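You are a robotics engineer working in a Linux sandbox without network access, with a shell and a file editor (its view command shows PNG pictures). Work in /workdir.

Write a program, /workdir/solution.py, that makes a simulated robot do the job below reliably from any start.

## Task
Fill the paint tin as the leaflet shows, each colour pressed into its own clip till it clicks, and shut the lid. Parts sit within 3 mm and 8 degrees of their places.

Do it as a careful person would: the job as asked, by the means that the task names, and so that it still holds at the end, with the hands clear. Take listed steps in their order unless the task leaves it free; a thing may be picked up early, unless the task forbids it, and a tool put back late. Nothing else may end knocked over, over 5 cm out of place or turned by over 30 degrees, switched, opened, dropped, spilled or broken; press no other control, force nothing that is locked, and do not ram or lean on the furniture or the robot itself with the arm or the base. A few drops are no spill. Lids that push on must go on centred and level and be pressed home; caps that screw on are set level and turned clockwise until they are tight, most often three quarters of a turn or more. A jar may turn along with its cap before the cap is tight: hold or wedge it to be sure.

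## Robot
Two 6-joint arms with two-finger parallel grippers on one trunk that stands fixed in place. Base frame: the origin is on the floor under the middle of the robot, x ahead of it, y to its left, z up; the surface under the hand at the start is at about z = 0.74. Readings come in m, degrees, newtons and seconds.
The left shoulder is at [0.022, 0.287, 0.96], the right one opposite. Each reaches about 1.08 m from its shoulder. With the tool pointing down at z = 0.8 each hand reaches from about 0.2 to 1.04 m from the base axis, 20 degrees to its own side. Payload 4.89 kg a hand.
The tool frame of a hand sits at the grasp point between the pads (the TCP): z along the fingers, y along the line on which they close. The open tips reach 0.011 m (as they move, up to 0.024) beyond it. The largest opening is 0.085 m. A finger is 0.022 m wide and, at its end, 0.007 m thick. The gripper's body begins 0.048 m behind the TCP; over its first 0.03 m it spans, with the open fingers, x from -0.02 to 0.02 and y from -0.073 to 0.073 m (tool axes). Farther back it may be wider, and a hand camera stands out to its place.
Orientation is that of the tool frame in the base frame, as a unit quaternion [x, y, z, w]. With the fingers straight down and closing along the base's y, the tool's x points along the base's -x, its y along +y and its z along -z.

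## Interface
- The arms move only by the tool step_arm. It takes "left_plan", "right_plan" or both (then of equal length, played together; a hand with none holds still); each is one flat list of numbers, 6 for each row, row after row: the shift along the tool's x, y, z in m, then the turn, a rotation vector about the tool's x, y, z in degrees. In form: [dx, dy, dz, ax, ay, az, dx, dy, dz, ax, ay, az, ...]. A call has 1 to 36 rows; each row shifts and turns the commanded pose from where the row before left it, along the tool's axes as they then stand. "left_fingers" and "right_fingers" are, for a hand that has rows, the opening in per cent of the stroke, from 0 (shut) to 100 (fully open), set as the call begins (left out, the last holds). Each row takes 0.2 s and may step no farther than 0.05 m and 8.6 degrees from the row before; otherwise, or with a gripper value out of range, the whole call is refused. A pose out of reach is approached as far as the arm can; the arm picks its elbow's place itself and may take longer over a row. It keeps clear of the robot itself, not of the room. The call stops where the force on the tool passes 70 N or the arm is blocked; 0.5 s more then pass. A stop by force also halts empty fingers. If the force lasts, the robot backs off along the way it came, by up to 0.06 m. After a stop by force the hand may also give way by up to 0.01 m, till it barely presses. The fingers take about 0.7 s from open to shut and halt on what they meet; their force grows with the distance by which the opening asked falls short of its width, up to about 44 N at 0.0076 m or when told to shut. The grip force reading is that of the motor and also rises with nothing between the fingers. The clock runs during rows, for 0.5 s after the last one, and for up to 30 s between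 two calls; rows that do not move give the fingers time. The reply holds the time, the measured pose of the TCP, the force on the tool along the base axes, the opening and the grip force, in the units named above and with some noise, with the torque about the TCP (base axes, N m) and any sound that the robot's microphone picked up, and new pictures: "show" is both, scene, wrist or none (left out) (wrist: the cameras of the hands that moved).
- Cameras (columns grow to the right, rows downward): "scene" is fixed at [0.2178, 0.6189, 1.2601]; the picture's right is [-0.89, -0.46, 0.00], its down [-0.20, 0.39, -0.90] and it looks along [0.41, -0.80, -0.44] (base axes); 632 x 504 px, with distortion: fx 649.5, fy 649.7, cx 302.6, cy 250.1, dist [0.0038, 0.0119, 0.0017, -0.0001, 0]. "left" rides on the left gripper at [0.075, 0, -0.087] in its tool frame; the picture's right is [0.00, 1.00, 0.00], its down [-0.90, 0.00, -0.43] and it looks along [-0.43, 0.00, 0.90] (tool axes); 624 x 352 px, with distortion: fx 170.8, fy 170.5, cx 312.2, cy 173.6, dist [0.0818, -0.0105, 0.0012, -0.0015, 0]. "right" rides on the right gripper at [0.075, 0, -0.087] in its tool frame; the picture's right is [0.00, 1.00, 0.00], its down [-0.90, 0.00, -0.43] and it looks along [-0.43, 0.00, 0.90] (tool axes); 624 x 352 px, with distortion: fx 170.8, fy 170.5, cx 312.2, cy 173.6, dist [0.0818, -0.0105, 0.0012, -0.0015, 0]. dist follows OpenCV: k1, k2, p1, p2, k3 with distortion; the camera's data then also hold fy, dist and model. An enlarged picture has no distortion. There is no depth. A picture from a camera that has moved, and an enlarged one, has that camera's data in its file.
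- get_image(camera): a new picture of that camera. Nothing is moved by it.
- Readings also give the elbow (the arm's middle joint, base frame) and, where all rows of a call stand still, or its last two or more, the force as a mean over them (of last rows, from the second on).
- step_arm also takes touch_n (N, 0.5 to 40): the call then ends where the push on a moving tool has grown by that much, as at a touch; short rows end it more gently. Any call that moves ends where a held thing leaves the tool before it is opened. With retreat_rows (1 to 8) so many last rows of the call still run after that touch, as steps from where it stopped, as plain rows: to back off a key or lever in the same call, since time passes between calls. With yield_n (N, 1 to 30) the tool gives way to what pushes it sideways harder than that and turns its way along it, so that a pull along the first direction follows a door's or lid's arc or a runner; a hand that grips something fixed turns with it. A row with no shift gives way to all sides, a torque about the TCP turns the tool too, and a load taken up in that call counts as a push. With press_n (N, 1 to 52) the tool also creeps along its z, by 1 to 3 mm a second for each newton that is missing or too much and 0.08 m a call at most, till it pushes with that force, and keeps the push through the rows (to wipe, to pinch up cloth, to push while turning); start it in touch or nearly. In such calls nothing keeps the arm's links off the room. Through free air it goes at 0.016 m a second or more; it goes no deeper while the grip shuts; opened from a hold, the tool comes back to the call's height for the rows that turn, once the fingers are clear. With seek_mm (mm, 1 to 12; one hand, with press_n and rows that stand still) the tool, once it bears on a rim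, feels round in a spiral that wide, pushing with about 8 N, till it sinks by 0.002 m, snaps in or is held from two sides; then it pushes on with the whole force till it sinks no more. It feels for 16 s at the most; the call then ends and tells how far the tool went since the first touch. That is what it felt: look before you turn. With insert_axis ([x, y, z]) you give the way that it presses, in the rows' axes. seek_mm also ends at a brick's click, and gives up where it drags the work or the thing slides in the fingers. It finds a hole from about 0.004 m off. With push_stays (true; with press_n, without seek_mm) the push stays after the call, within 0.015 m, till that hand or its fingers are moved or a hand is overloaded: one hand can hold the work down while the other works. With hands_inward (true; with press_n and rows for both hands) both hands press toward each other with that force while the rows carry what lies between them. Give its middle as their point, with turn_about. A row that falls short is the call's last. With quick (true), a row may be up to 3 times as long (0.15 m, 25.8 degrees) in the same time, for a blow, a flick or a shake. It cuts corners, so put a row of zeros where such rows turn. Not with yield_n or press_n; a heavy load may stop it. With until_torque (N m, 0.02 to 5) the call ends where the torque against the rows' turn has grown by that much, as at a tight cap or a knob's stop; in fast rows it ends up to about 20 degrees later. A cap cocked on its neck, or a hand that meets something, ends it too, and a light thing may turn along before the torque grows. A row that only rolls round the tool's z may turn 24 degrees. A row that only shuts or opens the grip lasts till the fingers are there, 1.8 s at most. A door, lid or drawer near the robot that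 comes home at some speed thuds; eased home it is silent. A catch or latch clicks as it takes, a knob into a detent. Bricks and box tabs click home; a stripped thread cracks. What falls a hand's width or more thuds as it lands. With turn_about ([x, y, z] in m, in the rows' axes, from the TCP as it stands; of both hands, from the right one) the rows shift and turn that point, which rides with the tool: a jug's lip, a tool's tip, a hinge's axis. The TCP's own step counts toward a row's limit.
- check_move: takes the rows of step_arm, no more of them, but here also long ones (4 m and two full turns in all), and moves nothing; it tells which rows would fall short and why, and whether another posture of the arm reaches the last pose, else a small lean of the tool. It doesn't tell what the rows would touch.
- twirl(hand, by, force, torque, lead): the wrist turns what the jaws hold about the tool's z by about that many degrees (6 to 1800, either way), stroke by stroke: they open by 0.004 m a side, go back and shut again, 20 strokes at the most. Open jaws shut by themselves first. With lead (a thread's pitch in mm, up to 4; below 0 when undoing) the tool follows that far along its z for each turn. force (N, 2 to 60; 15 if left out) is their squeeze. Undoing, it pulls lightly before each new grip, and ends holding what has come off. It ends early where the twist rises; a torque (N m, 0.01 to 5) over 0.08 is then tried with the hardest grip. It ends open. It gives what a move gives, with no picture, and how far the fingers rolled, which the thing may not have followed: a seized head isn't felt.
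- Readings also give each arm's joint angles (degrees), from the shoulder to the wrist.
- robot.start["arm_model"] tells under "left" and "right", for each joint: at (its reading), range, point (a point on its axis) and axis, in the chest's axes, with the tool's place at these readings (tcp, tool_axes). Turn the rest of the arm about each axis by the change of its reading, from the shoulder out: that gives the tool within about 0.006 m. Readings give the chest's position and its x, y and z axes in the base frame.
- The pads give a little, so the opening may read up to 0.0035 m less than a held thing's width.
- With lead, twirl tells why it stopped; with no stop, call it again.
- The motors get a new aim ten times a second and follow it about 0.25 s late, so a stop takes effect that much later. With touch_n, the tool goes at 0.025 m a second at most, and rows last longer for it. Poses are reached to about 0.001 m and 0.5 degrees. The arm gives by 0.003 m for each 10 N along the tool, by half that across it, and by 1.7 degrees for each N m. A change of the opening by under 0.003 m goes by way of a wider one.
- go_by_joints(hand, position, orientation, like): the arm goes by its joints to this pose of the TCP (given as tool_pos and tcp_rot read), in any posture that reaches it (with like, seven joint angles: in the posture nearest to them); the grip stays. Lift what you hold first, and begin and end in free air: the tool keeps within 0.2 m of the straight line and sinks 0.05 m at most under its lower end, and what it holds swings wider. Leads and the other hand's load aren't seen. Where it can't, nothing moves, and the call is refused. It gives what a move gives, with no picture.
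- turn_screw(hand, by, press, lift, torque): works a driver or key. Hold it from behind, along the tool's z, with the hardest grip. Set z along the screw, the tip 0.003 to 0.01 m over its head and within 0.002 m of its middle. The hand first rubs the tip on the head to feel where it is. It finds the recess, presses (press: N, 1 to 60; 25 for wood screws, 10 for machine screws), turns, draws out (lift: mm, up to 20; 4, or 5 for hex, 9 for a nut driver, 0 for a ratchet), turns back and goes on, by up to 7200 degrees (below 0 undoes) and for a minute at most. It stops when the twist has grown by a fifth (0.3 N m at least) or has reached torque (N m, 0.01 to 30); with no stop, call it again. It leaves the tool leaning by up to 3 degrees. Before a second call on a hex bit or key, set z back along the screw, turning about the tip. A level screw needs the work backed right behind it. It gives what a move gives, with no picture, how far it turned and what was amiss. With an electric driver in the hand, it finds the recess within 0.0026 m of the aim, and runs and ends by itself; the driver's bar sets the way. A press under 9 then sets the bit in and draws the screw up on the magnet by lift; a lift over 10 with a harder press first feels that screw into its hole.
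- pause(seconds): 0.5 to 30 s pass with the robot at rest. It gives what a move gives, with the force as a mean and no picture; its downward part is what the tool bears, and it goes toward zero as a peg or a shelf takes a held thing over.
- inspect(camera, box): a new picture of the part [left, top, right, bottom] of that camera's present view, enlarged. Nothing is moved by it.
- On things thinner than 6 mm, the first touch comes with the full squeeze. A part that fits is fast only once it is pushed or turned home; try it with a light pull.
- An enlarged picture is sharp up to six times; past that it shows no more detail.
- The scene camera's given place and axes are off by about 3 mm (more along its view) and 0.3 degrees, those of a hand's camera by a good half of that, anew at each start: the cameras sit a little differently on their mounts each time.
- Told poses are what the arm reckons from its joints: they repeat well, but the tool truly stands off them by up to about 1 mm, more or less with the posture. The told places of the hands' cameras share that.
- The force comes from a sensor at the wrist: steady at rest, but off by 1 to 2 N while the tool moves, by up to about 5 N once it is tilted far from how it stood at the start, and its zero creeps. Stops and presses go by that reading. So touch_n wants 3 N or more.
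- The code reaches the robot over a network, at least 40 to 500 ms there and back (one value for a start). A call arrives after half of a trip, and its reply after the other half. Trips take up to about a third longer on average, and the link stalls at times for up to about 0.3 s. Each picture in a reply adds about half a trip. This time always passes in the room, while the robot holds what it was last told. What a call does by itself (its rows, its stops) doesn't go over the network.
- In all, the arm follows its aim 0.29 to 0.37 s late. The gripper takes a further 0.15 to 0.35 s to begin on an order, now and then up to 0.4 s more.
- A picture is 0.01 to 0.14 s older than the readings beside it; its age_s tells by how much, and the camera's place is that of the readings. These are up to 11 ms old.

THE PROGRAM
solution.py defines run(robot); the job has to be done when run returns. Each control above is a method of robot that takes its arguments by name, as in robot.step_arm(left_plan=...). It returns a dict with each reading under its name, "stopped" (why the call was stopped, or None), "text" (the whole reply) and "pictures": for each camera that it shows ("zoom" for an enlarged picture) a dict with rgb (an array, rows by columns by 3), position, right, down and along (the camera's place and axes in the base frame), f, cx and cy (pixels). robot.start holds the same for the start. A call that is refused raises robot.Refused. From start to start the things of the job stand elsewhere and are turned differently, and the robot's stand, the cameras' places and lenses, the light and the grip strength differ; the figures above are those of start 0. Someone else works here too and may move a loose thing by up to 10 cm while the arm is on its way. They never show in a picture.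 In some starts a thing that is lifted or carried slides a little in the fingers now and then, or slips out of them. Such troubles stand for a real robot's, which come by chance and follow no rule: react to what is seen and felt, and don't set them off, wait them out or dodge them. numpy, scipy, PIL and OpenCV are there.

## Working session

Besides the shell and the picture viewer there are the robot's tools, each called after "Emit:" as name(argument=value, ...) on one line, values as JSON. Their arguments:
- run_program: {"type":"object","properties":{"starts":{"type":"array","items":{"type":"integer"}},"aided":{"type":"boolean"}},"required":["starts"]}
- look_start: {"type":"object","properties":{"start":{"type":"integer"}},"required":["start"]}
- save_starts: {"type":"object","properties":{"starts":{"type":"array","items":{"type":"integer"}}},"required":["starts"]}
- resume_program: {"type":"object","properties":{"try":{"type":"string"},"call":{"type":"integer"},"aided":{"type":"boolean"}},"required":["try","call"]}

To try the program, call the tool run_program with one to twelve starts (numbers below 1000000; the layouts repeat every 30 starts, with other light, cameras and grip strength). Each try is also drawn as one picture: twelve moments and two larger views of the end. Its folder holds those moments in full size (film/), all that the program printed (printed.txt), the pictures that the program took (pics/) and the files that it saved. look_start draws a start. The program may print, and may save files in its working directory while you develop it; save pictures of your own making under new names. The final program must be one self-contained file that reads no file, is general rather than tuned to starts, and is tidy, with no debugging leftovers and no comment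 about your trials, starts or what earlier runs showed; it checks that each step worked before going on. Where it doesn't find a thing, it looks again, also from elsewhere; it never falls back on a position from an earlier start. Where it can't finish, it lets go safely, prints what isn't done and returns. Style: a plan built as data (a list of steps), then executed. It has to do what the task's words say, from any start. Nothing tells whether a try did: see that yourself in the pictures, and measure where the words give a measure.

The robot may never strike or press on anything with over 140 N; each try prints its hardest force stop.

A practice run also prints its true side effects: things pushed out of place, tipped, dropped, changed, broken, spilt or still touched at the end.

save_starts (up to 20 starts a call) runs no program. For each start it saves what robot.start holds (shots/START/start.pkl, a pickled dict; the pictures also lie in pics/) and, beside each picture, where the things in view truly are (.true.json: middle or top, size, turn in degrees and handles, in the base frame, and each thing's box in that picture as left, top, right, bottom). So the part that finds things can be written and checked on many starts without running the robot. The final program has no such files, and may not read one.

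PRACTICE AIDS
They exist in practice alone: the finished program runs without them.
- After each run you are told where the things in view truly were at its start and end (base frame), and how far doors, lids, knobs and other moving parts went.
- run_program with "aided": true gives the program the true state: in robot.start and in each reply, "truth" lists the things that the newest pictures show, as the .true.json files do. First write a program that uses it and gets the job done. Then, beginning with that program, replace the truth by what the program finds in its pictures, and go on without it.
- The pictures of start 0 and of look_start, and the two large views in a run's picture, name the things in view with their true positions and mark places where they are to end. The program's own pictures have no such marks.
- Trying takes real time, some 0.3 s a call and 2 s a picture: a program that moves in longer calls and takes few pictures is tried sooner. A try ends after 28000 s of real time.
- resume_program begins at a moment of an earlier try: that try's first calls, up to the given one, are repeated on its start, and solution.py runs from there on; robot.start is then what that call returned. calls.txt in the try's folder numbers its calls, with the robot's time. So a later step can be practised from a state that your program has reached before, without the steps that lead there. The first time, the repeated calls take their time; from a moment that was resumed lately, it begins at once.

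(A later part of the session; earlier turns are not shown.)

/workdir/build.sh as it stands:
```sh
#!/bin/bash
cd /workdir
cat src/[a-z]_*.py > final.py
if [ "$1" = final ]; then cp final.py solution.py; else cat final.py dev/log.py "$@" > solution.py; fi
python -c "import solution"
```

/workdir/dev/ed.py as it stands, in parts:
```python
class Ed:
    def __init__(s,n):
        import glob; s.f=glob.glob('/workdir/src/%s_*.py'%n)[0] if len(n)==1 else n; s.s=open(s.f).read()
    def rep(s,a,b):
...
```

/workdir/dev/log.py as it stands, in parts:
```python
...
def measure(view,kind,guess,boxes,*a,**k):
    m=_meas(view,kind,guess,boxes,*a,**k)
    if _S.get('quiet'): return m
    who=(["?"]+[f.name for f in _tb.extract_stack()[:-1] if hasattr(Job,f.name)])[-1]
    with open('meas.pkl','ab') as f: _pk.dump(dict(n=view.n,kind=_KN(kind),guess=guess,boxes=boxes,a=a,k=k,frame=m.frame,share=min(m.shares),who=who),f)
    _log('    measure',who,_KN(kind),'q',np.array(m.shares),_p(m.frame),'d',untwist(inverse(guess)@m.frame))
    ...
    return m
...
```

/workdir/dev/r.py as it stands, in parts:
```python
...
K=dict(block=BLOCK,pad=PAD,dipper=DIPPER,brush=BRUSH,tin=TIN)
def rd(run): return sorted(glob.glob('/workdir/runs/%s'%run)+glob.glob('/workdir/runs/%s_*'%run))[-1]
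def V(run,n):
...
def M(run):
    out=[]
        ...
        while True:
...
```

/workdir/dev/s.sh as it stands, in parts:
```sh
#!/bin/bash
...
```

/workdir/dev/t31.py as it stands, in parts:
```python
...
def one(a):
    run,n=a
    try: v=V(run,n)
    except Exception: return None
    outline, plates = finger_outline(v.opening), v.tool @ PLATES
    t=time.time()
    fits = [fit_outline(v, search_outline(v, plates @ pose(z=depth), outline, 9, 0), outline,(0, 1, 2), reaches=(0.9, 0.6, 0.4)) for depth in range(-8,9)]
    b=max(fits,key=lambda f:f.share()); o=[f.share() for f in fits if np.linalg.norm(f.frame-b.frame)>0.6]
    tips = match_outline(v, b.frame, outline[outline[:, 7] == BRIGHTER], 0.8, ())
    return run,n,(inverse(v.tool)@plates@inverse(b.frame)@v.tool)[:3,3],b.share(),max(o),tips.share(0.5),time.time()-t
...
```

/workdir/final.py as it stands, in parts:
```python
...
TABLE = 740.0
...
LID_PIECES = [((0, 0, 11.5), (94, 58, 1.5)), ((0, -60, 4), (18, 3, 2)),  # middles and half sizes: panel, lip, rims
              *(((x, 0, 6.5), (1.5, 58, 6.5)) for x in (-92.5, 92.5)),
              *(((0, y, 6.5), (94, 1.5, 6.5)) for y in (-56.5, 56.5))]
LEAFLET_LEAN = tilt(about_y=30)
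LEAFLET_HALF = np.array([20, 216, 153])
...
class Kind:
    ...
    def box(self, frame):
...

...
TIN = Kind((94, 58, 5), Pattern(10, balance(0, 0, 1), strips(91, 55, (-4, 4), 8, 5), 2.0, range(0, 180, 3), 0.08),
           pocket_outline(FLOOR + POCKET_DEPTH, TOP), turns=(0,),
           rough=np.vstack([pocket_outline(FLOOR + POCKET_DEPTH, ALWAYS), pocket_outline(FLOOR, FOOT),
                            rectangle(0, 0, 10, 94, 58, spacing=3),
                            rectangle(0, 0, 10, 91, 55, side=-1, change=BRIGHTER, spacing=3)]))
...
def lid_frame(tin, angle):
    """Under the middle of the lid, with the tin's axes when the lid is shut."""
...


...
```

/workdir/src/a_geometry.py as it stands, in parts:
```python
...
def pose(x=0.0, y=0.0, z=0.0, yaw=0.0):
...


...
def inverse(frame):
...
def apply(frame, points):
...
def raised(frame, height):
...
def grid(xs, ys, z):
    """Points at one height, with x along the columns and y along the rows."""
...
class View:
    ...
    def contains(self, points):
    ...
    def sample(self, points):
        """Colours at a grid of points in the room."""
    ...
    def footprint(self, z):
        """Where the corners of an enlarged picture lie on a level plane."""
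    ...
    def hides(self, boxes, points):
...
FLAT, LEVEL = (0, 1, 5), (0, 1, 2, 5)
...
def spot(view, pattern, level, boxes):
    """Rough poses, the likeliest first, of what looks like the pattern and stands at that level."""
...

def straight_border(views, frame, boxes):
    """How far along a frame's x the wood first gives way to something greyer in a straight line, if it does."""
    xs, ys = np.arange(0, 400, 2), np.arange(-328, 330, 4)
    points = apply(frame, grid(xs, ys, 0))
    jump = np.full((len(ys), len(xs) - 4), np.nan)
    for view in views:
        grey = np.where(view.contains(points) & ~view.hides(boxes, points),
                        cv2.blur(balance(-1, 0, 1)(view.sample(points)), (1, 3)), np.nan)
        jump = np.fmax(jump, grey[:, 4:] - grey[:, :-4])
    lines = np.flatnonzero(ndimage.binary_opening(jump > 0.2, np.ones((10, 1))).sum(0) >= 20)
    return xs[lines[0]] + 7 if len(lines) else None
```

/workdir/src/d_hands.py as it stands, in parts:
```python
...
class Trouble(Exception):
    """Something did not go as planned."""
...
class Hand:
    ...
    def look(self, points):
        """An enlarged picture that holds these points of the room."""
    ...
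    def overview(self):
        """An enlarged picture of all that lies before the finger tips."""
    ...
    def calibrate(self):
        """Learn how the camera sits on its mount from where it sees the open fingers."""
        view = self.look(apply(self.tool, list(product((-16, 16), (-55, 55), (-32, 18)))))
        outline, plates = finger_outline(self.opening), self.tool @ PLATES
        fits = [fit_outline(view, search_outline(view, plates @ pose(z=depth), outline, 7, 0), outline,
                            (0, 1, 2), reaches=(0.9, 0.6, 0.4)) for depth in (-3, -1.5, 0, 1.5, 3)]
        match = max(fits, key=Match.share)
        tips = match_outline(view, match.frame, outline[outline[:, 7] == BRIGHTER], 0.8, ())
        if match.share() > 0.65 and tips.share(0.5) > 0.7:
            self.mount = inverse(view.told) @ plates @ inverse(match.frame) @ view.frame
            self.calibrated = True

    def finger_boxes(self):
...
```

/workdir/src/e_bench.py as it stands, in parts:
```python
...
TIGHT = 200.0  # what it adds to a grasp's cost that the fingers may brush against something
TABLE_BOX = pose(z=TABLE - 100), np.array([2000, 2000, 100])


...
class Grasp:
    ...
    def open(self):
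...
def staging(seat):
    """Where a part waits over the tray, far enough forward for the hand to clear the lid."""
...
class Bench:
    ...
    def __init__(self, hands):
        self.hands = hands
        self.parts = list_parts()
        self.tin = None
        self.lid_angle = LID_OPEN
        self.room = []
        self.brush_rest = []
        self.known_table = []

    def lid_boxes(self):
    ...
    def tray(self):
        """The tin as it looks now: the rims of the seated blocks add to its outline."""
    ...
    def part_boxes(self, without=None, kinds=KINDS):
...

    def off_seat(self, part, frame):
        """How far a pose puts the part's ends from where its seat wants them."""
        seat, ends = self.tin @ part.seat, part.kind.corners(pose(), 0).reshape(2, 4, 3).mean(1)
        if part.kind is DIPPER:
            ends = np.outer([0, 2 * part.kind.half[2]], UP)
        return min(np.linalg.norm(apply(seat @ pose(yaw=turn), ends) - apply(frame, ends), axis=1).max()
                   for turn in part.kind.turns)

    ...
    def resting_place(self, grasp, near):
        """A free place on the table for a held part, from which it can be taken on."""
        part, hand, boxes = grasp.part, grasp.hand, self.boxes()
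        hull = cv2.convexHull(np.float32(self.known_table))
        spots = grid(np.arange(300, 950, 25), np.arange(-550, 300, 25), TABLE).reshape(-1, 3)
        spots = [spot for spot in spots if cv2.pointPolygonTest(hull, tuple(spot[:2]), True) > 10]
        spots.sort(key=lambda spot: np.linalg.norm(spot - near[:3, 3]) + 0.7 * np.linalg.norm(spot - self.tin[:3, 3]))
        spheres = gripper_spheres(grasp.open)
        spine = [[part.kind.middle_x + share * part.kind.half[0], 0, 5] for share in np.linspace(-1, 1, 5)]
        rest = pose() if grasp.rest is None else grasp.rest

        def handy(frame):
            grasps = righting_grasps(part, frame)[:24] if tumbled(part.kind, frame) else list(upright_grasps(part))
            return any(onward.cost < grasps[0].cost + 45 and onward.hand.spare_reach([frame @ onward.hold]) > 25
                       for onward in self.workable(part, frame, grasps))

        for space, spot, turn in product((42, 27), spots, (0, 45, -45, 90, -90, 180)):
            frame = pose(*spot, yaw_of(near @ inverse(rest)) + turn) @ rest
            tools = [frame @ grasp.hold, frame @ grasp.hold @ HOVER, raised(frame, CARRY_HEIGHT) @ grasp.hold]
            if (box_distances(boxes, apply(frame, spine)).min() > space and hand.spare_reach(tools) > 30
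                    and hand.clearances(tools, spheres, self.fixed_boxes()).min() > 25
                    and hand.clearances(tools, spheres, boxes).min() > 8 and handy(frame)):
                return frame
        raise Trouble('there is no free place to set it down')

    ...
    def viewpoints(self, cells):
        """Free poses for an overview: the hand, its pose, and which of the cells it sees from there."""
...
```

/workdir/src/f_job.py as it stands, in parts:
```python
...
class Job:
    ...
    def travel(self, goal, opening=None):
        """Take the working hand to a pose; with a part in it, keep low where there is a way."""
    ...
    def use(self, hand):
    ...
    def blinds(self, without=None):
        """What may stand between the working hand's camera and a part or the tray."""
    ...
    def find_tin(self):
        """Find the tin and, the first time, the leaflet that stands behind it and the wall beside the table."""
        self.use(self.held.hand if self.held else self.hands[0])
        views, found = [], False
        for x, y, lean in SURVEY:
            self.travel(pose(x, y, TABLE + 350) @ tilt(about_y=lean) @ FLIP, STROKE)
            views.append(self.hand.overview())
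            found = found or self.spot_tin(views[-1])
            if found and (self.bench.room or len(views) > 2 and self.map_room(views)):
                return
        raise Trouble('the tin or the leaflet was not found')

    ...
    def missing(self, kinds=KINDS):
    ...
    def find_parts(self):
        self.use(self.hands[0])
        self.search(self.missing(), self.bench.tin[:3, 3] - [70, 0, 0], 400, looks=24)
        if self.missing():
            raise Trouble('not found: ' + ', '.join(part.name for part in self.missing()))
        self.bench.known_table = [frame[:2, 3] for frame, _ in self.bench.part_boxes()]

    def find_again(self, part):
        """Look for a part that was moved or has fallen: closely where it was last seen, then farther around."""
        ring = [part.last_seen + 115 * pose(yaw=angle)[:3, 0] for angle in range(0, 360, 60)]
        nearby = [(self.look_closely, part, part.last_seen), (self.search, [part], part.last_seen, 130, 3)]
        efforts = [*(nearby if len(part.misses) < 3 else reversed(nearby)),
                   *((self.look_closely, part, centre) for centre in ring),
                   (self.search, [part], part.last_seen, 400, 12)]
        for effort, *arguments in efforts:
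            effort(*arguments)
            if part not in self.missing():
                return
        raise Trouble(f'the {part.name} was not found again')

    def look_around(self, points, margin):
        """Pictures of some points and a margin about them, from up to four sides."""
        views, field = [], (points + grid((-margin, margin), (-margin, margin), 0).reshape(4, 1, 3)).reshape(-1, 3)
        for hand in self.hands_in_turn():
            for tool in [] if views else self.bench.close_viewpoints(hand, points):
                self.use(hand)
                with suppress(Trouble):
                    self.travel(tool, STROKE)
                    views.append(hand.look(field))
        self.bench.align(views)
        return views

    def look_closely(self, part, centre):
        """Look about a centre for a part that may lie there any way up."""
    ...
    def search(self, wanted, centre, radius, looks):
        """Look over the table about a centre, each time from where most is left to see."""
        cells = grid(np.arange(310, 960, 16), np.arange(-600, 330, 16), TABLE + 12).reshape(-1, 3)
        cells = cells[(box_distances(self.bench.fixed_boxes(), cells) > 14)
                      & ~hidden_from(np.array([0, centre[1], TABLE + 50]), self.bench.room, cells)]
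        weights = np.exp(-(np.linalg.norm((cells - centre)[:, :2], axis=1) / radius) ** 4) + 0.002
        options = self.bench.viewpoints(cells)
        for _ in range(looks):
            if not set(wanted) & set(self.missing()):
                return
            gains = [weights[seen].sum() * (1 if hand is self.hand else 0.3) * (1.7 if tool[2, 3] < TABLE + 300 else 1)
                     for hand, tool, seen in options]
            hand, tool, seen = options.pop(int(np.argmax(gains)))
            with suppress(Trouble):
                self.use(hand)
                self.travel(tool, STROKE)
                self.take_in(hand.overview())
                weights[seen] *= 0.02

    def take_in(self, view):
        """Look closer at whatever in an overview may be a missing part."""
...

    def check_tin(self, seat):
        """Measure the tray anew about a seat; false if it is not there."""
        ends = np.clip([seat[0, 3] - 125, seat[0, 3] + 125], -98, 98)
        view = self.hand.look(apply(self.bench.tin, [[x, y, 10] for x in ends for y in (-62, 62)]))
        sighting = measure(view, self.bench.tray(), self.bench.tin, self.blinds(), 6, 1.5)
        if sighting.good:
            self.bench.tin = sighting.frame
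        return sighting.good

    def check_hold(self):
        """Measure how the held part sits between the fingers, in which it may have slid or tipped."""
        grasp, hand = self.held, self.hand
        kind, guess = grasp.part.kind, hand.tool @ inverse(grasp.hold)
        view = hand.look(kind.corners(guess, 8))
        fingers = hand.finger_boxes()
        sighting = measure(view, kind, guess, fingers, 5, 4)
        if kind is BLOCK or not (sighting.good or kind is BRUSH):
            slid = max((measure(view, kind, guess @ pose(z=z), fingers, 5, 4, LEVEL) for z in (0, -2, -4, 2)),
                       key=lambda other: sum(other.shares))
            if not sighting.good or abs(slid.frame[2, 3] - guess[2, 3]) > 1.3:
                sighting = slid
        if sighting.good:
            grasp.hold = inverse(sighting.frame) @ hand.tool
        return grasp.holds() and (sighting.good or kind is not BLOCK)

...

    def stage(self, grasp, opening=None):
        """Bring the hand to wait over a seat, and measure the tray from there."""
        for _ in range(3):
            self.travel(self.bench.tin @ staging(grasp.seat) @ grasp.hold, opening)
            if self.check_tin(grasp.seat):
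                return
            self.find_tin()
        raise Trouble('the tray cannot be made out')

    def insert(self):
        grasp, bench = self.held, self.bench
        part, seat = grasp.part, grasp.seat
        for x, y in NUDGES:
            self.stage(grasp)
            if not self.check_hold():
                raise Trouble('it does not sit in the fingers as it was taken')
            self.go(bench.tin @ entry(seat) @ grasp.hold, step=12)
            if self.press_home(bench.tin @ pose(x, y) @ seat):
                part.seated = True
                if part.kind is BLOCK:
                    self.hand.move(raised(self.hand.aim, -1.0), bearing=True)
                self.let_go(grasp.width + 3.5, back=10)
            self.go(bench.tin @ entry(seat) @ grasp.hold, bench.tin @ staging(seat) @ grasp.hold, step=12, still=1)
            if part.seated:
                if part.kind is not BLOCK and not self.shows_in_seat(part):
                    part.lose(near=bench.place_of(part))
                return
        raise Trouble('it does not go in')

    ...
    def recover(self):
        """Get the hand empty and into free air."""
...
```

View /workdir/v/a.png

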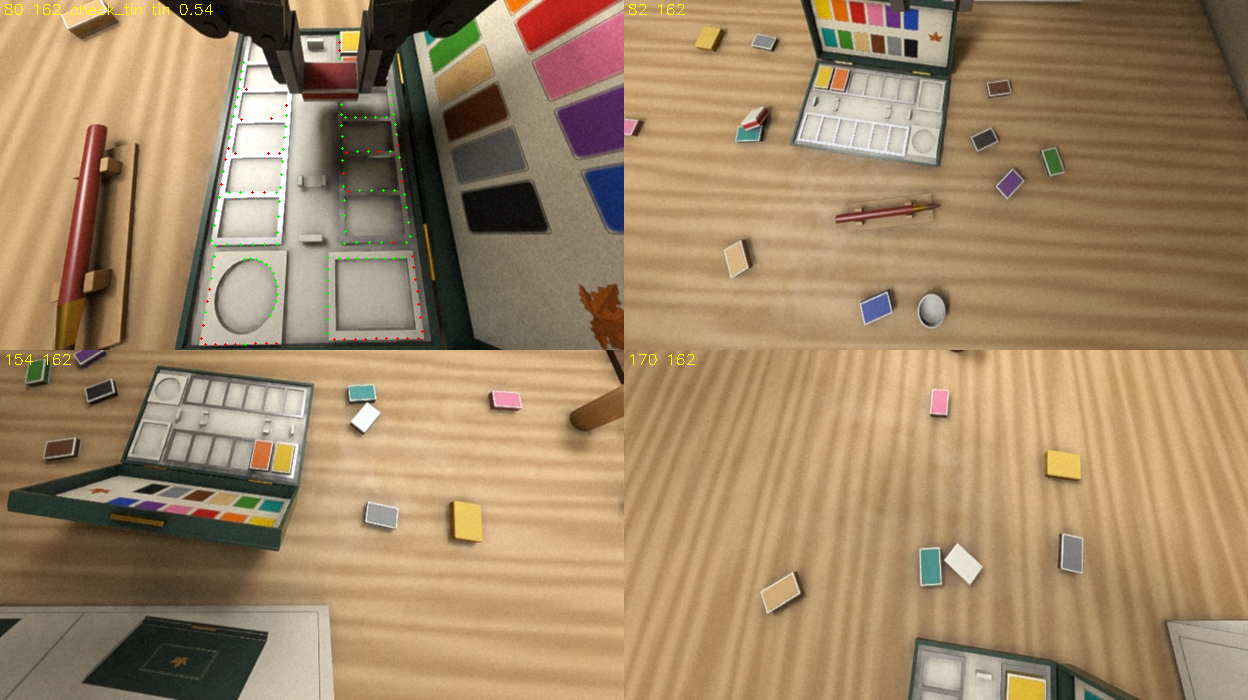

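```bash
cd /workdir; cat > /tmp/e.py <<'EOF'
def rep(p,a,b):
    p='/workdir/src/'+p
    s=open(p).read(); assert s.count(a)==1,(p,a,s.count(a)); open(p,'w').write(s.replace(a,b))
def sub(p,a,b,new):
    p='/workdir/src/'+p
    s=open(p).read(); i=s.index(a); j=s.index(b,i); open(p,'w').write(s[:i]+new+s[j:])
rep('e_bench.py',"TABLE_BOX = pose(z=TABLE - 100), np.array([2000, 2000, 100])\n","")
rep('d_hands.py',"""outline, 7, 0), outline,
                            (0, 1, 2), reaches=(0.9, 0.6, 0.4)) for depth in (-3, -1.5, 0, 1.5, 3)]""","""outline, 9, 0), outline,
                            (0, 1, 2), reaches=(0.9, 0.6, 0.4)) for depth in range(-8, 9)]""")
rep('d_hands.py',"""        if match.share() > 0.65 and tips.share(0.5) > 0.7:
            self.mount = inverse(view.told) @ plates @ inverse(match.frame) @ view.frame
            self.calibrated = True
""","""        if match.share() > 0.8 and tips.share(0.5) > 0.7:
            self.correct_mount(view, plates @ inverse(match.frame))
            self.calibrated = True

    def correct_mount(self, view, shift):
        \"\"\"Shift the camera of a view, and with it that of all later ones.\"\"\"
        view.frame = shift @ view.frame
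        self.mount = inverse(view.told) @ view.frame
""")
sub('f_job.py',"    def check_tin(","    def check_hold(",'''    def check_tin(self, seat):
        """Measure the tray anew about a seat, and by its size the camera's height; false if it is not there."""
        bench, ends = self.bench, np.clip([seat[0, 3] - 125, seat[0, 3] + 125], -98, 98)
        view = self.hand.look(apply(bench.tin, [[x, y, 10] for x in ends for y in (-62, 62)]))
        for height in (0, 1.5, -1.5):
            sighting = measure(view, bench.tray(), raised(bench.tin, height), self.blinds(), 8, 2.5, LEVEL)
            if sighting.good:
                rise = sighting.frame[2, 3] - TABLE
                self.hand.correct_mount(view, pose(z=-0.7 * rise))
                bench.tin = measure(view, bench.tray(), raised(sighting.frame, -rise), self.blinds(), 1, 0).frame
                return True
        return False

''')
sub('f_job.py',"    def stage(","    def insert(",'''    def stage(self):
        """Bring the held part to wait over its seat, and measure the tray and the part from there."""
        grasp = self.held
        self.travel(self.bench.tin @ staging(grasp.seat) @ grasp.hold)
        if not self.check_tin(grasp.seat):
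            self.recover()
            self.find_tin()
            raise Trouble('the tray did not show where it had been')
        if not self.check_hold():
            raise Trouble('it does not sit in the fingers as it was taken')

''')
rep('f_job.py',"""            self.stage(grasp)
            if not self.check_hold():
                raise Trouble('it does not sit in the fingers as it was taken')
""","""            self.stage()
""")
rep('f_job.py',"self.use(self.held.hand if self.held else self.hands[0])","self.use(self.hands[0])")
sub('f_job.py',"    def find_again(","    def look_around(",'''    def find_again(self, part):
        """Look for a part that was moved or has fallen: closely where it was last seen, then farther around."""
        ring = [part.last_seen + 115 * pose(yaw=angle)[:3, 0] for angle in range(0, 360, 60)]
        nearby = [(self.look_closely, part.last_seen), (self.sweep, 130, 3)]
        efforts = [*(nearby if len(part.misses) < 3 else reversed(nearby)),
                   *((self.look_closely, centre) for centre in ring), (self.sweep, 400, 12)]
        for effort, *arguments in efforts:
            effort(part, *arguments)
            if part not in self.missing():
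                return
        raise Trouble(f'the {part.name} was not found again')

    def sweep(self, part, radius, looks):
        """Search the table for a part, then look closely at whatever was seen lying there unexplained."""
        known = [(frame, half + 5) for frame, half in self.bench.boxes()]
        places = [place for view in self.search([part], part.last_seen, radius, looks)
                  for place in oddities(view, TABLE + 8, known) if self.bench.depth_in_work_area(place) > -50]
        for _ in range(looks):
            if places and part in self.missing():
                nearest = min(places, key=lambda place: np.linalg.norm(place - part.last_seen))
                places = [place for place in places if np.linalg.norm(place - nearest) > 45]
                self.look_closely(part, nearest)

''')
rep('f_job.py','''        """Look over the table about a centre, each time from where most is left to see."""''','''        """Look over the table about a centre, each time from where most is left to see; gives the pictures."""''')
rep('f_job.py',"""        options = self.bench.viewpoints(cells)
        for _ in range(looks):
            if not set(wanted) & set(self.missing()):
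                return
""","""        options, views = self.bench.viewpoints(cells), []
        for _ in range(looks):
            if not set(wanted) & set(self.missing()):
                break
""")
rep('f_job.py',"""                self.take_in(hand.overview())
                weights[seen] *= 0.02
""","""                views.append(hand.overview())
                self.take_in(views[-1])
                weights[seen] *= 0.02
        return views
""")
rep('f_job.py',"self.bench.known_table = [frame[:2, 3] for frame, _ in self.bench.part_boxes()]","self.bench.work_area = cv2.convexHull(np.float32([frame[:2, 3] for frame, _ in self.bench.part_boxes()]))")
rep('e_bench.py',"        self.known_table = []\n","        self.work_area = None  # the outline of where the parts lay at first, and no one else's things\n")
rep('e_bench.py',"""        hull = cv2.convexHull(np.float32(self.known_table))
""","")
rep('e_bench.py',"cv2.pointPolygonTest(hull, tuple(spot[:2]), True) > 10]","self.depth_in_work_area(spot) > 10]")
rep('e_bench.py',"    def off_seat(","""    def depth_in_work_area(self, point):
        return cv2.pointPolygonTest(self.work_area, tuple(point[:2]), True)

    def off_seat(""")
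rep('a_geometry.py',"def straight_border(",'''def oddities(view, level, boxes):
    """The places at a level where something that is none of the boxes stands out in colour from its ground."""
    corners = view.footprint(level)
    points = grid(*(np.arange(low, high, 2) for low, high in zip(corners.min(0), corners.max(0))), level)
    colours = np.uint8(np.clip(view.sample(points), 0, 255))
    odd = np.log((colours + 8.0) / (cv2.medianBlur(colours, 41) + 8.0)).std(2) > 0.12
    odd[odd] = view.contains(points[odd]) & ~view.hides(boxes, points[odd])
    share = cv2.GaussianBlur(np.float32(odd), (0, 0), 3)
    return list(points[(share > 0.3) & (share == cv2.dilate(share, np.ones((15, 15))))])


def straight_border(''')
EOF
python /tmp/e.py; ./build.sh; grep -n known_table dev/*.py | head -5; cd dev; cat > t33.py <<'EOF'
from r import *
import re,os
# oddities in the overviews of a run, with all parts known but one
for run in sys.argv[1:]:
    ms=M(run); tin=[m for m in ms if m['who']=='check_tin'][0]['frame']
    boxes=[TIN.box(tin)]+[(lid_frame(tin,112)@pose(*m),np.array(h)) for m,h in LID_PIECES]
    first=[m for m in ms if m['who']=='confirm'][0]['n']
    parts=[m for m in ms if m['who']=='identify' and m['share']>0.7 and m['n']<first]
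    boxes+=[K[m['kind']].box(m['frame']) for m in parts]+[(m['frame']@pose(16,0,-2.4),np.array([50,15,7.5])) for m in parts if m['kind']=='brush']
    l=[l for l in open(rd(run)+'/log.txt') if ' room ' in l][-1]; c=np.array(re.search(r'array\(\[([^]]*)\]',l)[1].split(','),float)
    boxes.append((pose(*c)@LEAFLET_LEAN,LEAFLET_HALF))
    hull=cv2.convexHull(np.float32([m['frame'][:2,3] for m in parts]))
    known=[(f,h+5) for f,h in boxes]; out=[]; hit=np.zeros((len(parts),2))
    for f in sorted(glob.glob(rd(run)+'/p*.pkl')):
        n=int(f[-8:-4])
        if n>first and '162' not in run: break
        v=V(run,n)
        if v.focal[0]>330 or v.tool[2,3]<990: continue
        out+=[(n,*p[:2].round().astype(int).tolist()) for p in oddities(v,748,known) if cv2.pointPolygonTest(hull,tuple(p[:2]),True)>-50]
        allp=np.array(oddities(v,748,known[:7]))
        for i,m in enumerate(parts):
            p=m['frame'][:3,3][None]+[0,0,8]
            if v.contains(p)[0] and not v.hides(known[:7],p)[0]: hit[i]+=[np.linalg.norm(allp-p,axis=1).min()<40,1]
    print(run,out,hit.sum(0))
EOF
python t33.py 030_start162 030_start163 030_start177 030_start153 030_start164 030_start166 027_start120 027_start125 027_start131
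```

```text
dev/mock.py:16:    b.known_table=[f[:2,3] for f,_ in b.part_boxes()]
030_start162 [(82, 721, 55), (98, 809, -217), (98, 835, -57), (98, 723, 59), (100, 727, 60), (154, 725, 59), (160, 730, 59), (162, 810, -216), (162, 836, -56), (162, 724, 60), (170, 726, 60)] [112. 152.]
030_start163 [(8, 799, -222), (27, 806, -225)] [35. 41.]
030_start177 [(22, 854, -218), (22, 822, -212), (38, 882, -225), (38, 852, -221), (38, 850, -59), (46, 855, -216), (46, 825, -210)] [71. 81.]
030_start153 [] [38. 42.]
030_start164 [] [59. 66.]
030_start166 [(8, 851, -347)] [49. 53.]
027_start120 [] [49. 57.]
027_start125 [(8, 738, -321)] [38. 40.]
027_start131 [(5, 708, 87), (10, 897, 3), (10, 705, 85), (22, 897, -16), (22, 897, 84), (22, 707, 86), (27, 827, -207), (35, 883, -222), (35, 847, -216), (35, 829, -56), (35, 719, 86), (40, 706, 97), (44, 707, 85)] [55. 64.]
```

```bash
cd /workdir; cat > dev/ee.py <<'EOF'
def rep(p,a,b):
    p='/workdir/src/'+p
    s=open(p).read(); assert s.count(a)==1,(p,a,s.count(a)); open(p,'w').write(s.replace(a,b))
def sub(p,a,b,new):
    p='/workdir/src/'+p
    s=open(p).read(); i=s.index(a); j=s.index(b,i); open(p,'w').write(s[:i]+new+s[j:])
EOF
cd dev; python - <<'EOF'
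from ee import *
rep('a_geometry.py',"""    odd = np.log((colours + 8.0) / (cv2.medianBlur(colours, 41) + 8.0)).std(2) > 0.12
    odd[odd] = view.contains(points[odd]) & ~view.hides(boxes, points[odd])
""","""    shown = view.contains(points) & ~view.hides(boxes, points)
    colours[~shown] = np.median(colours[shown], axis=0)
    odd = shown & (np.log((colours + 8.0) / (cv2.medianBlur(colours, 41) + 8.0)).std(2) > 0.11)
""")
EOF
sed -i 's/b.known_table=\[f\[:2,3\] for f,_ in b.part_boxes()\]/b.work_area=cv2.convexHull(np.float32([f[:2,3] for f,_ in b.part_boxes()]))/' mock.py; ../build.sh; python t33.py 030_start162 030_start163 030_start177 030_start153 030_start164 030_start166 027_start120 027_start125 027_start131
```

```text
030_start162 [(8, 809, -203), (82, 721, 55), (96, 813, -215), (98, 841, -57), (98, 723, 59), (100, 727, 60), (154, 725, 59), (160, 730, 59), (162, 832, -58), (162, 724, 60), (164, 813, -218), (170, 726, 60)] [114. 152.]
030_start163 [(8, 803, -222), (27, 808, -227)] [36. 41.]
030_start177 [(8, 850, -199), (38, 882, -225), (38, 840, -197), (38, 898, -197), (38, 864, -131), (38, 848, -55), (46, 857, -186)] [71. 81.]
030_start153 [] [38. 42.]
030_start164 [] [60. 66.]
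030_start166 [(22, 852, -346)] [49. 53.]
027_start120 [] [50. 57.]
027_start125 [] [38. 40.]
027_start131 [(5, 706, 85), (8, 853, -193), (10, 897, 17), (10, 897, 19), (10, 897, 21), (10, 897, 23), (10, 897, 25), (10, 897, 27), (10, 897, 29), (10, 897, 31), (10, 897, 33), (10, 897, 35), (10, 897, 37), (10, 897, 39), (10, 897, 41), (10, 897, 43), (10, 897, 45), (10, 897, 47), (10, 897, 49), (10, 897, 51), (10, 897, 53), (10, 897, 55), (10, 897, 57), (10, 897, 59), (10, 897, 61), (10, 897, 63), (10, 897, 65), (10, 897, 67), (10, 897, 69), (10, 705, 85), (22, 897, 2), (22, 897, 68), (22, 897, 70), (22, 707, 86), (27, 853, -211), (35, 879, -218), (35, 829, -56), (35, 897, -36), (35, 897, -34), (35, 897, 36), (35, 897, 38), (35, 897, 40), (35, 897, 42), (35, 897, 44), (35, 897, 46), (35, 897, 48), (35, 897, 50), (35, 897, 52), (35, 897, 54), (35, 897, 56), (35, 897, 58), (35, 897, 60), (35, 897, 62), (35, 897, 64), (35, 897, 66), (35, 897, 68), (35, 897, 70), (35, 719, 86), (40, 710, 97), (44, 707, 85)] [57. 64.]
```

Emit:
run_program(starts=[162,163,177,130,127,166])

```text
start 162: the program ran to its end; ended at 758 s after 436 calls; force stops 0; side effects: none; picture: runs/031_start162/film.png
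truly, at the start (base frame, m): paint tin middle [0.726, -0.098, 0.747], turned -98.0 degrees; travel brush middle [0.607, -0.128, 0.754], turned -83.0 degrees; dabbing pad middle [0.83, 0.148, 0.747], turned -99.0 degrees; water dipper middle [0.518, -0.177, 0.747], turned 150.0 degrees; watercolour block middle [0.681, -0.371, 0.746], turned 133.0 degrees; watercolour block middle [0.763, 0.062, 0.746], turned -83.0 degrees; watercolour block middle [0.531, -0.281, 0.746], turned 170.0 degrees; watercolour block middle [0.704, 0.219, 0.746], turned -5.0 degrees; watercolour block middle [0.638, -0.27, 0.746], turned -138.0 degrees; watercolour block middle [0.519, -0.12, 0.746], turned -160.0 degrees; watercolour block middle [0.695, 0.056, 0.746], turned 2.0 degrees; watercolour block middle [0.663, -0.325, 0.746], turned -78.0 degrees; watercolour block middle [0.562, 0.037, 0.746], turned 120.0 degrees; watercolour block middle [0.756, -0.266, 0.746], turned -172.0 degrees; watercolour block middle [0.824, 0.067, 0.746], turned -12.0 degrees; watercolour block middle [0.689, -0.242, 0.746], turned -156.0 degrees
truly, at the end (base frame, m): paint tin middle [0.727, -0.097, 0.747], turned -99.0 degrees; travel brush middle [0.73, -0.082, 0.752], turned -99.0 degrees; dabbing pad middle [0.746, -0.172, 0.752], turned -99.0 degrees; water dipper middle [0.686, -0.162, 0.753], turned 51.0 degrees; watercolour block middle [0.772, -0.029, 0.752], turned -99.0 degrees; watercolour block middle [0.768, -0.051, 0.752], turned -100.0 degrees; watercolour block middle [0.765, -0.073, 0.752], turned -99.0 degrees; watercolour block middle [0.761, -0.095, 0.752], turned 80.0 degrees; watercolour block middle [0.757, -0.118, 0.752], turned -100.0 degrees; watercolour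 block middle [0.754, -0.14, 0.752], turned 81.0 degrees; watercolour block middle [0.707, -0.018, 0.752], turned 81.0 degrees; watercolour block middle [0.703, -0.041, 0.752], turned 81.0 degrees; watercolour block middle [0.699, -0.063, 0.752], turned 81.0 degrees; watercolour block middle [0.696, -0.085, 0.752], turned -99.0 degrees; watercolour block middle [0.692, -0.107, 0.752], turned 81.0 degrees; watercolour block middle [0.689, -0.129, 0.752], turned 81.0 degrees
purple: stopped in row 1 (right hand): the held thing left the tool; trying again
The tin is filled and shut.

start 163: the program ran to its end; ended at 599 s after 359 calls; force stops 0; side effects: none; picture: runs/031_start163/film.png
truly, at the start (base frame, m): paint tin middle [0.694, -0.134, 0.747], turned -82.0 degrees; travel brush middle [0.578, -0.117, 0.754], turned -100.0 degrees; dabbing pad middle [0.552, 0.091, 0.747], turned -50.0 degrees; water dipper middle [0.542, -0.281, 0.747], turned 57.0 degrees; watercolour block middle [0.461, -0.038, 0.746], turned -29.0 degrees; watercolour block middle [0.613, 0.195, 0.746], turned -178.0 degrees; watercolour block middle [0.415, -0.261, 0.746], turned 167.0 degrees; watercolour block middle [0.573, -0.022, 0.746], turned -80.0 degrees; watercolour block middle [0.652, -0.306, 0.746], turned -111.0 degrees; watercolour block middle [0.572, -0.345, 0.746], turned -79.0 degrees; watercolour block middle [0.634, 0.027, 0.746], turned 72.0 degrees; watercolour block middle [0.492, -0.194, 0.746], turned -7.0 degrees; watercolour block middle [0.405, 0.033, 0.746], turned -154.0 degrees; watercolour block middle [0.819, -0.274, 0.746], turned 78.0 degrees; watercolour block middle [0.449, -0.084, 0.746], turned -86.0 degrees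; watercolour block middle [0.8, -0.318, 0.746], turned -118.0 degrees
truly, at the end (base frame, m): paint tin middle [0.692, -0.133, 0.747], turned -83.0 degrees; travel brush middle [0.69, -0.118, 0.752], turned -83.0 degrees; dabbing pad middle [0.73, -0.201, 0.752], turned -82.0 degrees; water dipper middle [0.671, -0.208, 0.753], turned -40.0 degrees; watercolour block middle [0.715, -0.055, 0.752], turned 98.0 degrees; watercolour block middle [0.718, -0.077, 0.752], turned -82.0 degrees; watercolour block middle [0.721, -0.099, 0.752], turned -83.0 degrees; watercolour block middle [0.724, -0.122, 0.752], turned -82.0 degrees; watercolour block middle [0.727, -0.144, 0.752], turned -83.0 degrees; watercolour block middle [0.729, -0.166, 0.752], turned -82.0 degrees; watercolour block middle [0.649, -0.064, 0.752], turned 97.0 degrees; watercolour block middle [0.652, -0.086, 0.752], turned 97.0 degrees; watercolour block middle [0.655, -0.108, 0.752], turned -83.0 degrees; watercolour block middle [0.658, -0.13, 0.752], turned 98.0 degrees; watercolour block middle [0.661, -0.153, 0.752], turned -83.0 degrees; watercolour block middle [0.664, -0.175, 0.752], turned 97.0 degrees
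The tin is filled and shut.

start 177: the program ran to its end; ended at 957 s after 490 calls; force stops 0; side effects: none; picture: runs/031_start177/film.png
truly, at the start (base frame, m): paint tin middle [0.743, -0.103, 0.747], turned -89.0 degrees; travel brush middle [0.633, -0.187, 0.754], turned -79.0 degrees; dabbing pad middle [0.67, 0.09, 0.747], turned 91.0 degrees; water dipper middle [0.602, 0.031, 0.747], turned 70.0 degrees; watercolour block middle [0.591, -0.379, 0.746], turned 60.0 degrees; watercolour block middle [0.863, 0.005, 0.746], turned -43.0 degrees; watercolour block middle [0.672, -0.328, 0.746], turned 168.0 degrees; watercolour block middle [0.586, 0.192, 0.746], turned 144.0 degrees; watercolour block middle [0.552, -0.087, 0.746], turned -141.0 degrees; watercolour block middle [0.842, -0.249, 0.746], turned -120.0 degrees; watercolour block middle [0.549, 0.101, 0.746], turned -106.0 degrees; watercolour block middle [0.819, -0.41, 0.746], turned -82.0 degrees; watercolour block middle [0.559, -0.209, 0.746], turned -122.0 degrees; watercolour block middle [0.779, -0.326, 0.746], turned -169.0 degrees; watercolour block middle [0.814, 0.105, 0.746], turned 117.0 degrees; brush rest middle [0.632, -0.187, 0.747], turned -79.0 degrees
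truly, at the end (base frame, m): paint tin middle [0.744, -0.102, 0.747], turned -90.0 degrees; travel brush middle [0.745, -0.087, 0.752], turned -90.0 degrees; dabbing pad middle [0.774, -0.173, 0.752], turned -90.0 degrees; water dipper middle [0.714, -0.173, 0.753], turned -48.0 degrees; watercolour block middle [0.778, -0.028, 0.752], turned 90.0 degrees; watercolour block middle [0.778, -0.05, 0.752], turned 90.0 degrees; watercolour block middle [0.777, -0.072, 0.752], turned -90.0 degrees; watercolour block middle [0.777, -0.095, 0.752], turned -91.0 degrees; watercolour block middle [0.777, -0.117, 0.752], turned -90.0 degrees; watercolour block middle [0.777, -0.14, 0.752], turned -90.0 degrees; watercolour block middle [0.712, -0.027, 0.752], turned -90.0 degrees; watercolour block middle [0.712, -0.05, 0.752], turned 90.0 degrees; watercolour block middle [0.711, -0.072, 0.752], turned -90.0 degrees; watercolour block middle [0.711, -0.095, 0.752], turned -90.0 degrees; watercolour block middle [0.711, -0.117, 0.752], turned 90.0 degrees
truly, parts that move: paint tin lid turns from 0 (shut) to 112 (open) degrees: 112 at the start, -0 to 112 on the way, -0 at the end
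The tin is filled and shut.

start 130: the program ran to its end; ended at 891 s after 431 calls; force stops 0; side effects: none; picture: runs/031_start130/film.png
truly, at the start (base frame, m): paint tin middle [0.624, -0.113, 0.747], turned -86.0 degrees; travel brush middle [0.523, -0.152, 0.754], turned -87.0 degrees; dabbing pad middle [0.447, -0.044, 0.747], turned -163.0 degrees; water dipper middle [0.578, 0.027, 0.747], turned -124.0 degrees; watercolour block middle [0.468, -0.232, 0.746], turned -97.0 degrees; watercolour block middle [0.535, 0.187, 0.746], turned 153.0 degrees; watercolour block middle [0.68, -0.334, 0.746], turned -166.0 degrees; watercolour block middle [0.336, -0.006, 0.746], turned 134.0 degrees; watercolour block middle [0.63, 0.081, 0.746], turned 178.0 degrees; watercolour block middle [0.407, -0.303, 0.746], turned 60.0 degrees; watercolour block middle [0.556, 0.105, 0.746], turned 9.0 degrees; watercolour block middle [0.513, -0.35, 0.746], turned 67.0 degrees; watercolour block middle [0.556, -0.297, 0.746], turned 70.0 degrees; watercolour block middle [0.344, -0.144, 0.746], turned -13.0 degrees; watercolour block middle [0.774, 0.16, 0.746], turned 101.0 degrees; watercolour block middle [0.721, -0.258, 0.746], turned -152.0 degrees
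truly, at the end (base frame, m): paint tin middle [0.618, -0.117, 0.747], turned -85.0 degrees; travel brush middle [0.617, -0.103, 0.752], turned -85.0 degrees; dabbing pad middle [0.655, -0.185, 0.752], turned 95.0 degrees; water dipper middle [0.596, -0.192, 0.753], turned 121.0 degrees; watercolour block middle [0.644, -0.04, 0.752], turned -85.0 degrees; watercolour block middle [0.646, -0.062, 0.752], turned -85.0 degrees; watercolour block middle [0.648, -0.085, 0.752], turned -85.0 degrees; watercolour block middle [0.651, -0.107, 0.752], turned 95.0 degrees; watercolour block middle [0.653, -0.129, 0.752], turned -84.0 degrees; watercolour block middle [0.655, -0.151, 0.752], turned -84.0 degrees; watercolour block middle [0.578, -0.046, 0.752], turned 95.0 degrees; watercolour block middle [0.581, -0.069, 0.752], turned 96.0 degrees; watercolour block middle [0.583, -0.091, 0.752], turned 95.0 degrees; watercolour block middle [0.585, -0.113, 0.752], turned 96.0 degrees; watercolour block middle [0.587, -0.136, 0.752], turned 96.0 degrees; watercolour block middle [0.589, -0.158, 0.752], turned 96.0 degrees
pink: stopped in row 3 (right hand): the held thing left the tool; trying again
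The tin is filled and shut.

start 127: the program ran to its end; ended at 773 s after 379 calls; force stops 0; side effects: none; picture: runs/031_start127/film.png
truly, at the start (base frame, m): paint tin middle [0.757, -0.247, 0.747], turned 1.0 degrees; travel brush middle [0.618, -0.211, 0.754], turned -81.0 degrees; dabbing pad middle [0.792, 0.164, 0.747], turned -84.0 degrees; water dipper middle [0.823, -0.352, 0.747], turned 94.0 degrees; watercolour block middle [0.826, -0.058, 0.746], turned -145.0 degrees; watercolour block middle [0.618, -0.01, 0.746], turned -132.0 degrees; watercolour block middle [0.532, -0.277, 0.746], turned -136.0 degrees; watercolour block middle [0.708, -0.03, 0.746], turned 83.0 degrees; watercolour block middle [0.686, 0.058, 0.746], turned 119.0 degrees; watercolour block middle [0.572, -0.355, 0.746], turned -172.0 degrees; watercolour block middle [0.541, -0.036, 0.746], turned 100.0 degrees; watercolour block middle [0.596, -0.464, 0.746], turned 58.0 degrees; watercolour block middle [0.593, 0.09, 0.746], turned -167.0 degrees; watercolour block middle [0.677, -0.402, 0.746], turned -115.0 degrees; watercolour block middle [0.464, 0.001, 0.746], turned -18.0 degrees; watercolour block middle [0.676, -0.099, 0.746], turned -67.0 degrees
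truly, at the end (base frame, m): paint tin middle [0.755, -0.246, 0.747], turned 1.0 degrees; travel brush middle [0.74, -0.247, 0.752], turned 1.0 degrees; dabbing pad middle [0.827, -0.215, 0.752], turned -179.0 degrees; water dipper middle [0.828, -0.275, 0.753], turned 110.0 degrees; watercolour block middle [0.681, -0.215, 0.752], turned -179.0 degrees; watercolour block middle [0.703, -0.214, 0.752], turned -179.0 degrees; watercolour block middle [0.726, -0.214, 0.752], turned -179.0 degrees; watercolour block middle [0.748, -0.213, 0.752], turned -179.0 degrees; watercolour block middle [0.77, -0.213, 0.752], turned -179.0 degrees; watercolour block middle [0.793, -0.212, 0.752], turned -179.0 degrees; watercolour block middle [0.682, -0.281, 0.752], turned 1.0 degrees; watercolour block middle [0.705, -0.28, 0.752], turned 1.0 degrees; watercolour block middle [0.727, -0.28, 0.752], turned -179.0 degrees; watercolour block middle [0.749, -0.279, 0.752], turned -179.0 degrees; watercolour block middle [0.772, -0.279, 0.752], turned 1.0 degrees; watercolour block middle [0.794, -0.278, 0.752], turned -179.0 degrees
pad: the fingers did not close on it; trying again
The tin is filled and shut.

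start 166: the program ran to its end; ended at 641 s after 371 calls; force stops 0; side effects: none; picture: runs/031_start166/film.png
truly, at the start (base frame, m): paint tin middle [0.741, -0.244, 0.747], turned -87.0 degrees; travel brush middle [0.617, -0.214, 0.754], turned -93.0 degrees; dabbing pad middle [0.556, -0.267, 0.747], turned -131.0 degrees; water dipper middle [0.655, -0.446, 0.747], turned 66.0 degrees; watercolour block middle [0.672, -0.389, 0.746], turned 96.0 degrees; watercolour block middle [0.888, 0.053, 0.746], turned -127.0 degrees; watercolour block middle [0.605, -0.504, 0.746], turned -51.0 degrees; watercolour block middle [0.74, -0.007, 0.746], turned 175.0 degrees; watercolour block middle [0.549, 0.003, 0.746], turned 47.0 degrees; watercolour block middle [0.796, -0.451, 0.746], turned 143.0 degrees; watercolour block middle [0.541, -0.078, 0.746], turned 99.0 degrees; watercolour block middle [0.635, -0.111, 0.746], turned 158.0 degrees; watercolour block middle [0.737, 0.094, 0.746], turned 79.0 degrees; watercolour block middle [0.716, -0.439, 0.746], turned 97.0 degrees; watercolour block middle [0.591, -0.045, 0.746], turned -178.0 degrees; watercolour block middle [0.748, -0.058, 0.746], turned -47.0 degrees
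truly, at the end (base frame, m): paint tin middle [0.739, -0.242, 0.747], turned -87.0 degrees; travel brush middle [0.739, -0.228, 0.752], turned -87.0 degrees; dabbing pad middle [0.772, -0.312, 0.752], turned 93.0 degrees; water dipper middle [0.713, -0.315, 0.753], turned 10.0 degrees; watercolour block middle [0.769, -0.167, 0.752], turned -87.0 degrees; watercolour block middle [0.77, -0.189, 0.752], turned -88.0 degrees; watercolour block middle [0.771, -0.212, 0.752], turned 92.0 degrees; watercolour block middle [0.772, -0.234, 0.752], turned -88.0 degrees; watercolour block middle [0.773, -0.256, 0.752], turned -88.0 degrees; watercolour block middle [0.774, -0.279, 0.752], turned 93.0 degrees; watercolour block middle [0.703, -0.17, 0.752], turned 93.0 degrees; watercolour block middle [0.704, -0.192, 0.752], turned -87.0 degrees; watercolour block middle [0.705, -0.215, 0.752], turned 92.0 degrees; watercolour block middle [0.706, -0.237, 0.752], turned -87.0 degrees; watercolour block middle [0.707, -0.259, 0.752], turned 92.0 degrees; watercolour block middle [0.708, -0.282, 0.752], turned -88.0 degrees
The tin is filled and shut.
```

```bash
cd /workdir; ls; ls dev; cat build.sh; cd dev; ./s.sh 031 v | head -300
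```

```text
build.sh
dev
final.py
mont.py
pics
runs
shots
show.py
solution.py
src
start0
v
V.pkl
base.py
col.pkl
common.py
dr.py
e1.py
e10.py
e11.py
e2.py
e3.py
e4.py
e5.py
e6.py
e7.py
e8.py
e9.py
ed.py
ee.py
feas.py
fg.py
foot.pkl
foot.py
foot2.py
geo.py
held.pkl
lay.py
lid.py
log.py
m.py
mm.py
mock.py
r.py
s.sh
sp.py
sv.py
t1.py
t10.py
t11.pkl
t11.py
t12.py
t13.py
t14.py
t15.py
t16.py
t17.py
t2.py
t20.py
t21.py
t22.py
t23.py
t24.py
t25.py
t26.py
t27.py
t28.py
t29.py
t3.py
t30.py
t31.py
t32.py
t33.py
t4.py
t5.py
t6.py
t7.out
t7.pkl
t7.py
t8.py
t9.py
wall.py
x1.py
#!/bin/bash
cd /workdir
cat src/[a-z]_*.py > final.py
if [ "$1" = final ]; then cp final.py solution.py; else cat final.py dev/log.py "$@" > solution.py; fi
python -c "import solution"
== 031_start127 miss 0  12 snap  lid 24.1  ight True [-0.14 -1.08  0.41] 
10 search 400
287 TROUBLE pick the fingers did not close on it
296 fallen score 0.72 [708.58 134.47 747.12] tilt 4
== 031_start130 miss 0  2 pop 14 snap  lid 24.5  ight True [-0.43  2.53  0.79] eft True [-1.13 -0.34 -4.1 ] 
10 search 400
86 None [heard: pop] [653.2 -83. 775.3] [-0.5, -0.1, 2.5] 0.0299
101 TROUBLE insert stopped in row 3 (right hand): the held thing left the tool
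112 fallen score 0.95 [ 651.37 -106.77 755.08] tilt 18
112 pick (pink, right, np.float64(35.48076211353316), lean 4, False, 197, rest 1)
132 fallen score 1.00 [ 650.2 -276.63 745.98] tilt 2
305 11 (right hand): TOUCH as was asked; the commanded pose now lies on the rows line, as far along as the too
== 031_start162 miss 3  1 pop 13 snap  lid 24.8  ight True [ 0.06 -2.34 -2.6 ] eft True [ 0.79  0.89 -1.54] 
10 search 400
117 TROUBLE insert stopped in row 1 (right hand): the held thing left the tool
127 fallen score 1.00 [ 637.87 -269.69 745.77] tilt 2
143 None [heard: pop] [ 736.7 -112.5 802. ] [0.7, 0.7, -0.1] 0.0299
== 031_start163 miss 0  12 snap  lid 24.9  ight True [-4.4  -0.36  2.44] 
10 search 400
== 031_start166 miss 0  12 snap  lid 24.8  ight True [ 1.55 -0.61 -2.99] eft True [ 0.97 -0.58 -1.31] 
10 search 400
50 pick (orange, left, 19.0, lean 0, False, 60, None)
== 031_start177 miss 2  1 pop 13 snap  lid 24.2  ight True [-3.91  0.48  4.8 ] eft True [-0.73  0.33  1.97] 
10 search 400
263 None [heard: pop] [711.3 -95.8 776.3] [0.4, -0.1, 0.3] 0.034
325 pick (black, right, 19.0, lean 0, False, 60, None)
345 pick (black, right, 19.0, lean 10, False, 90, None)
```

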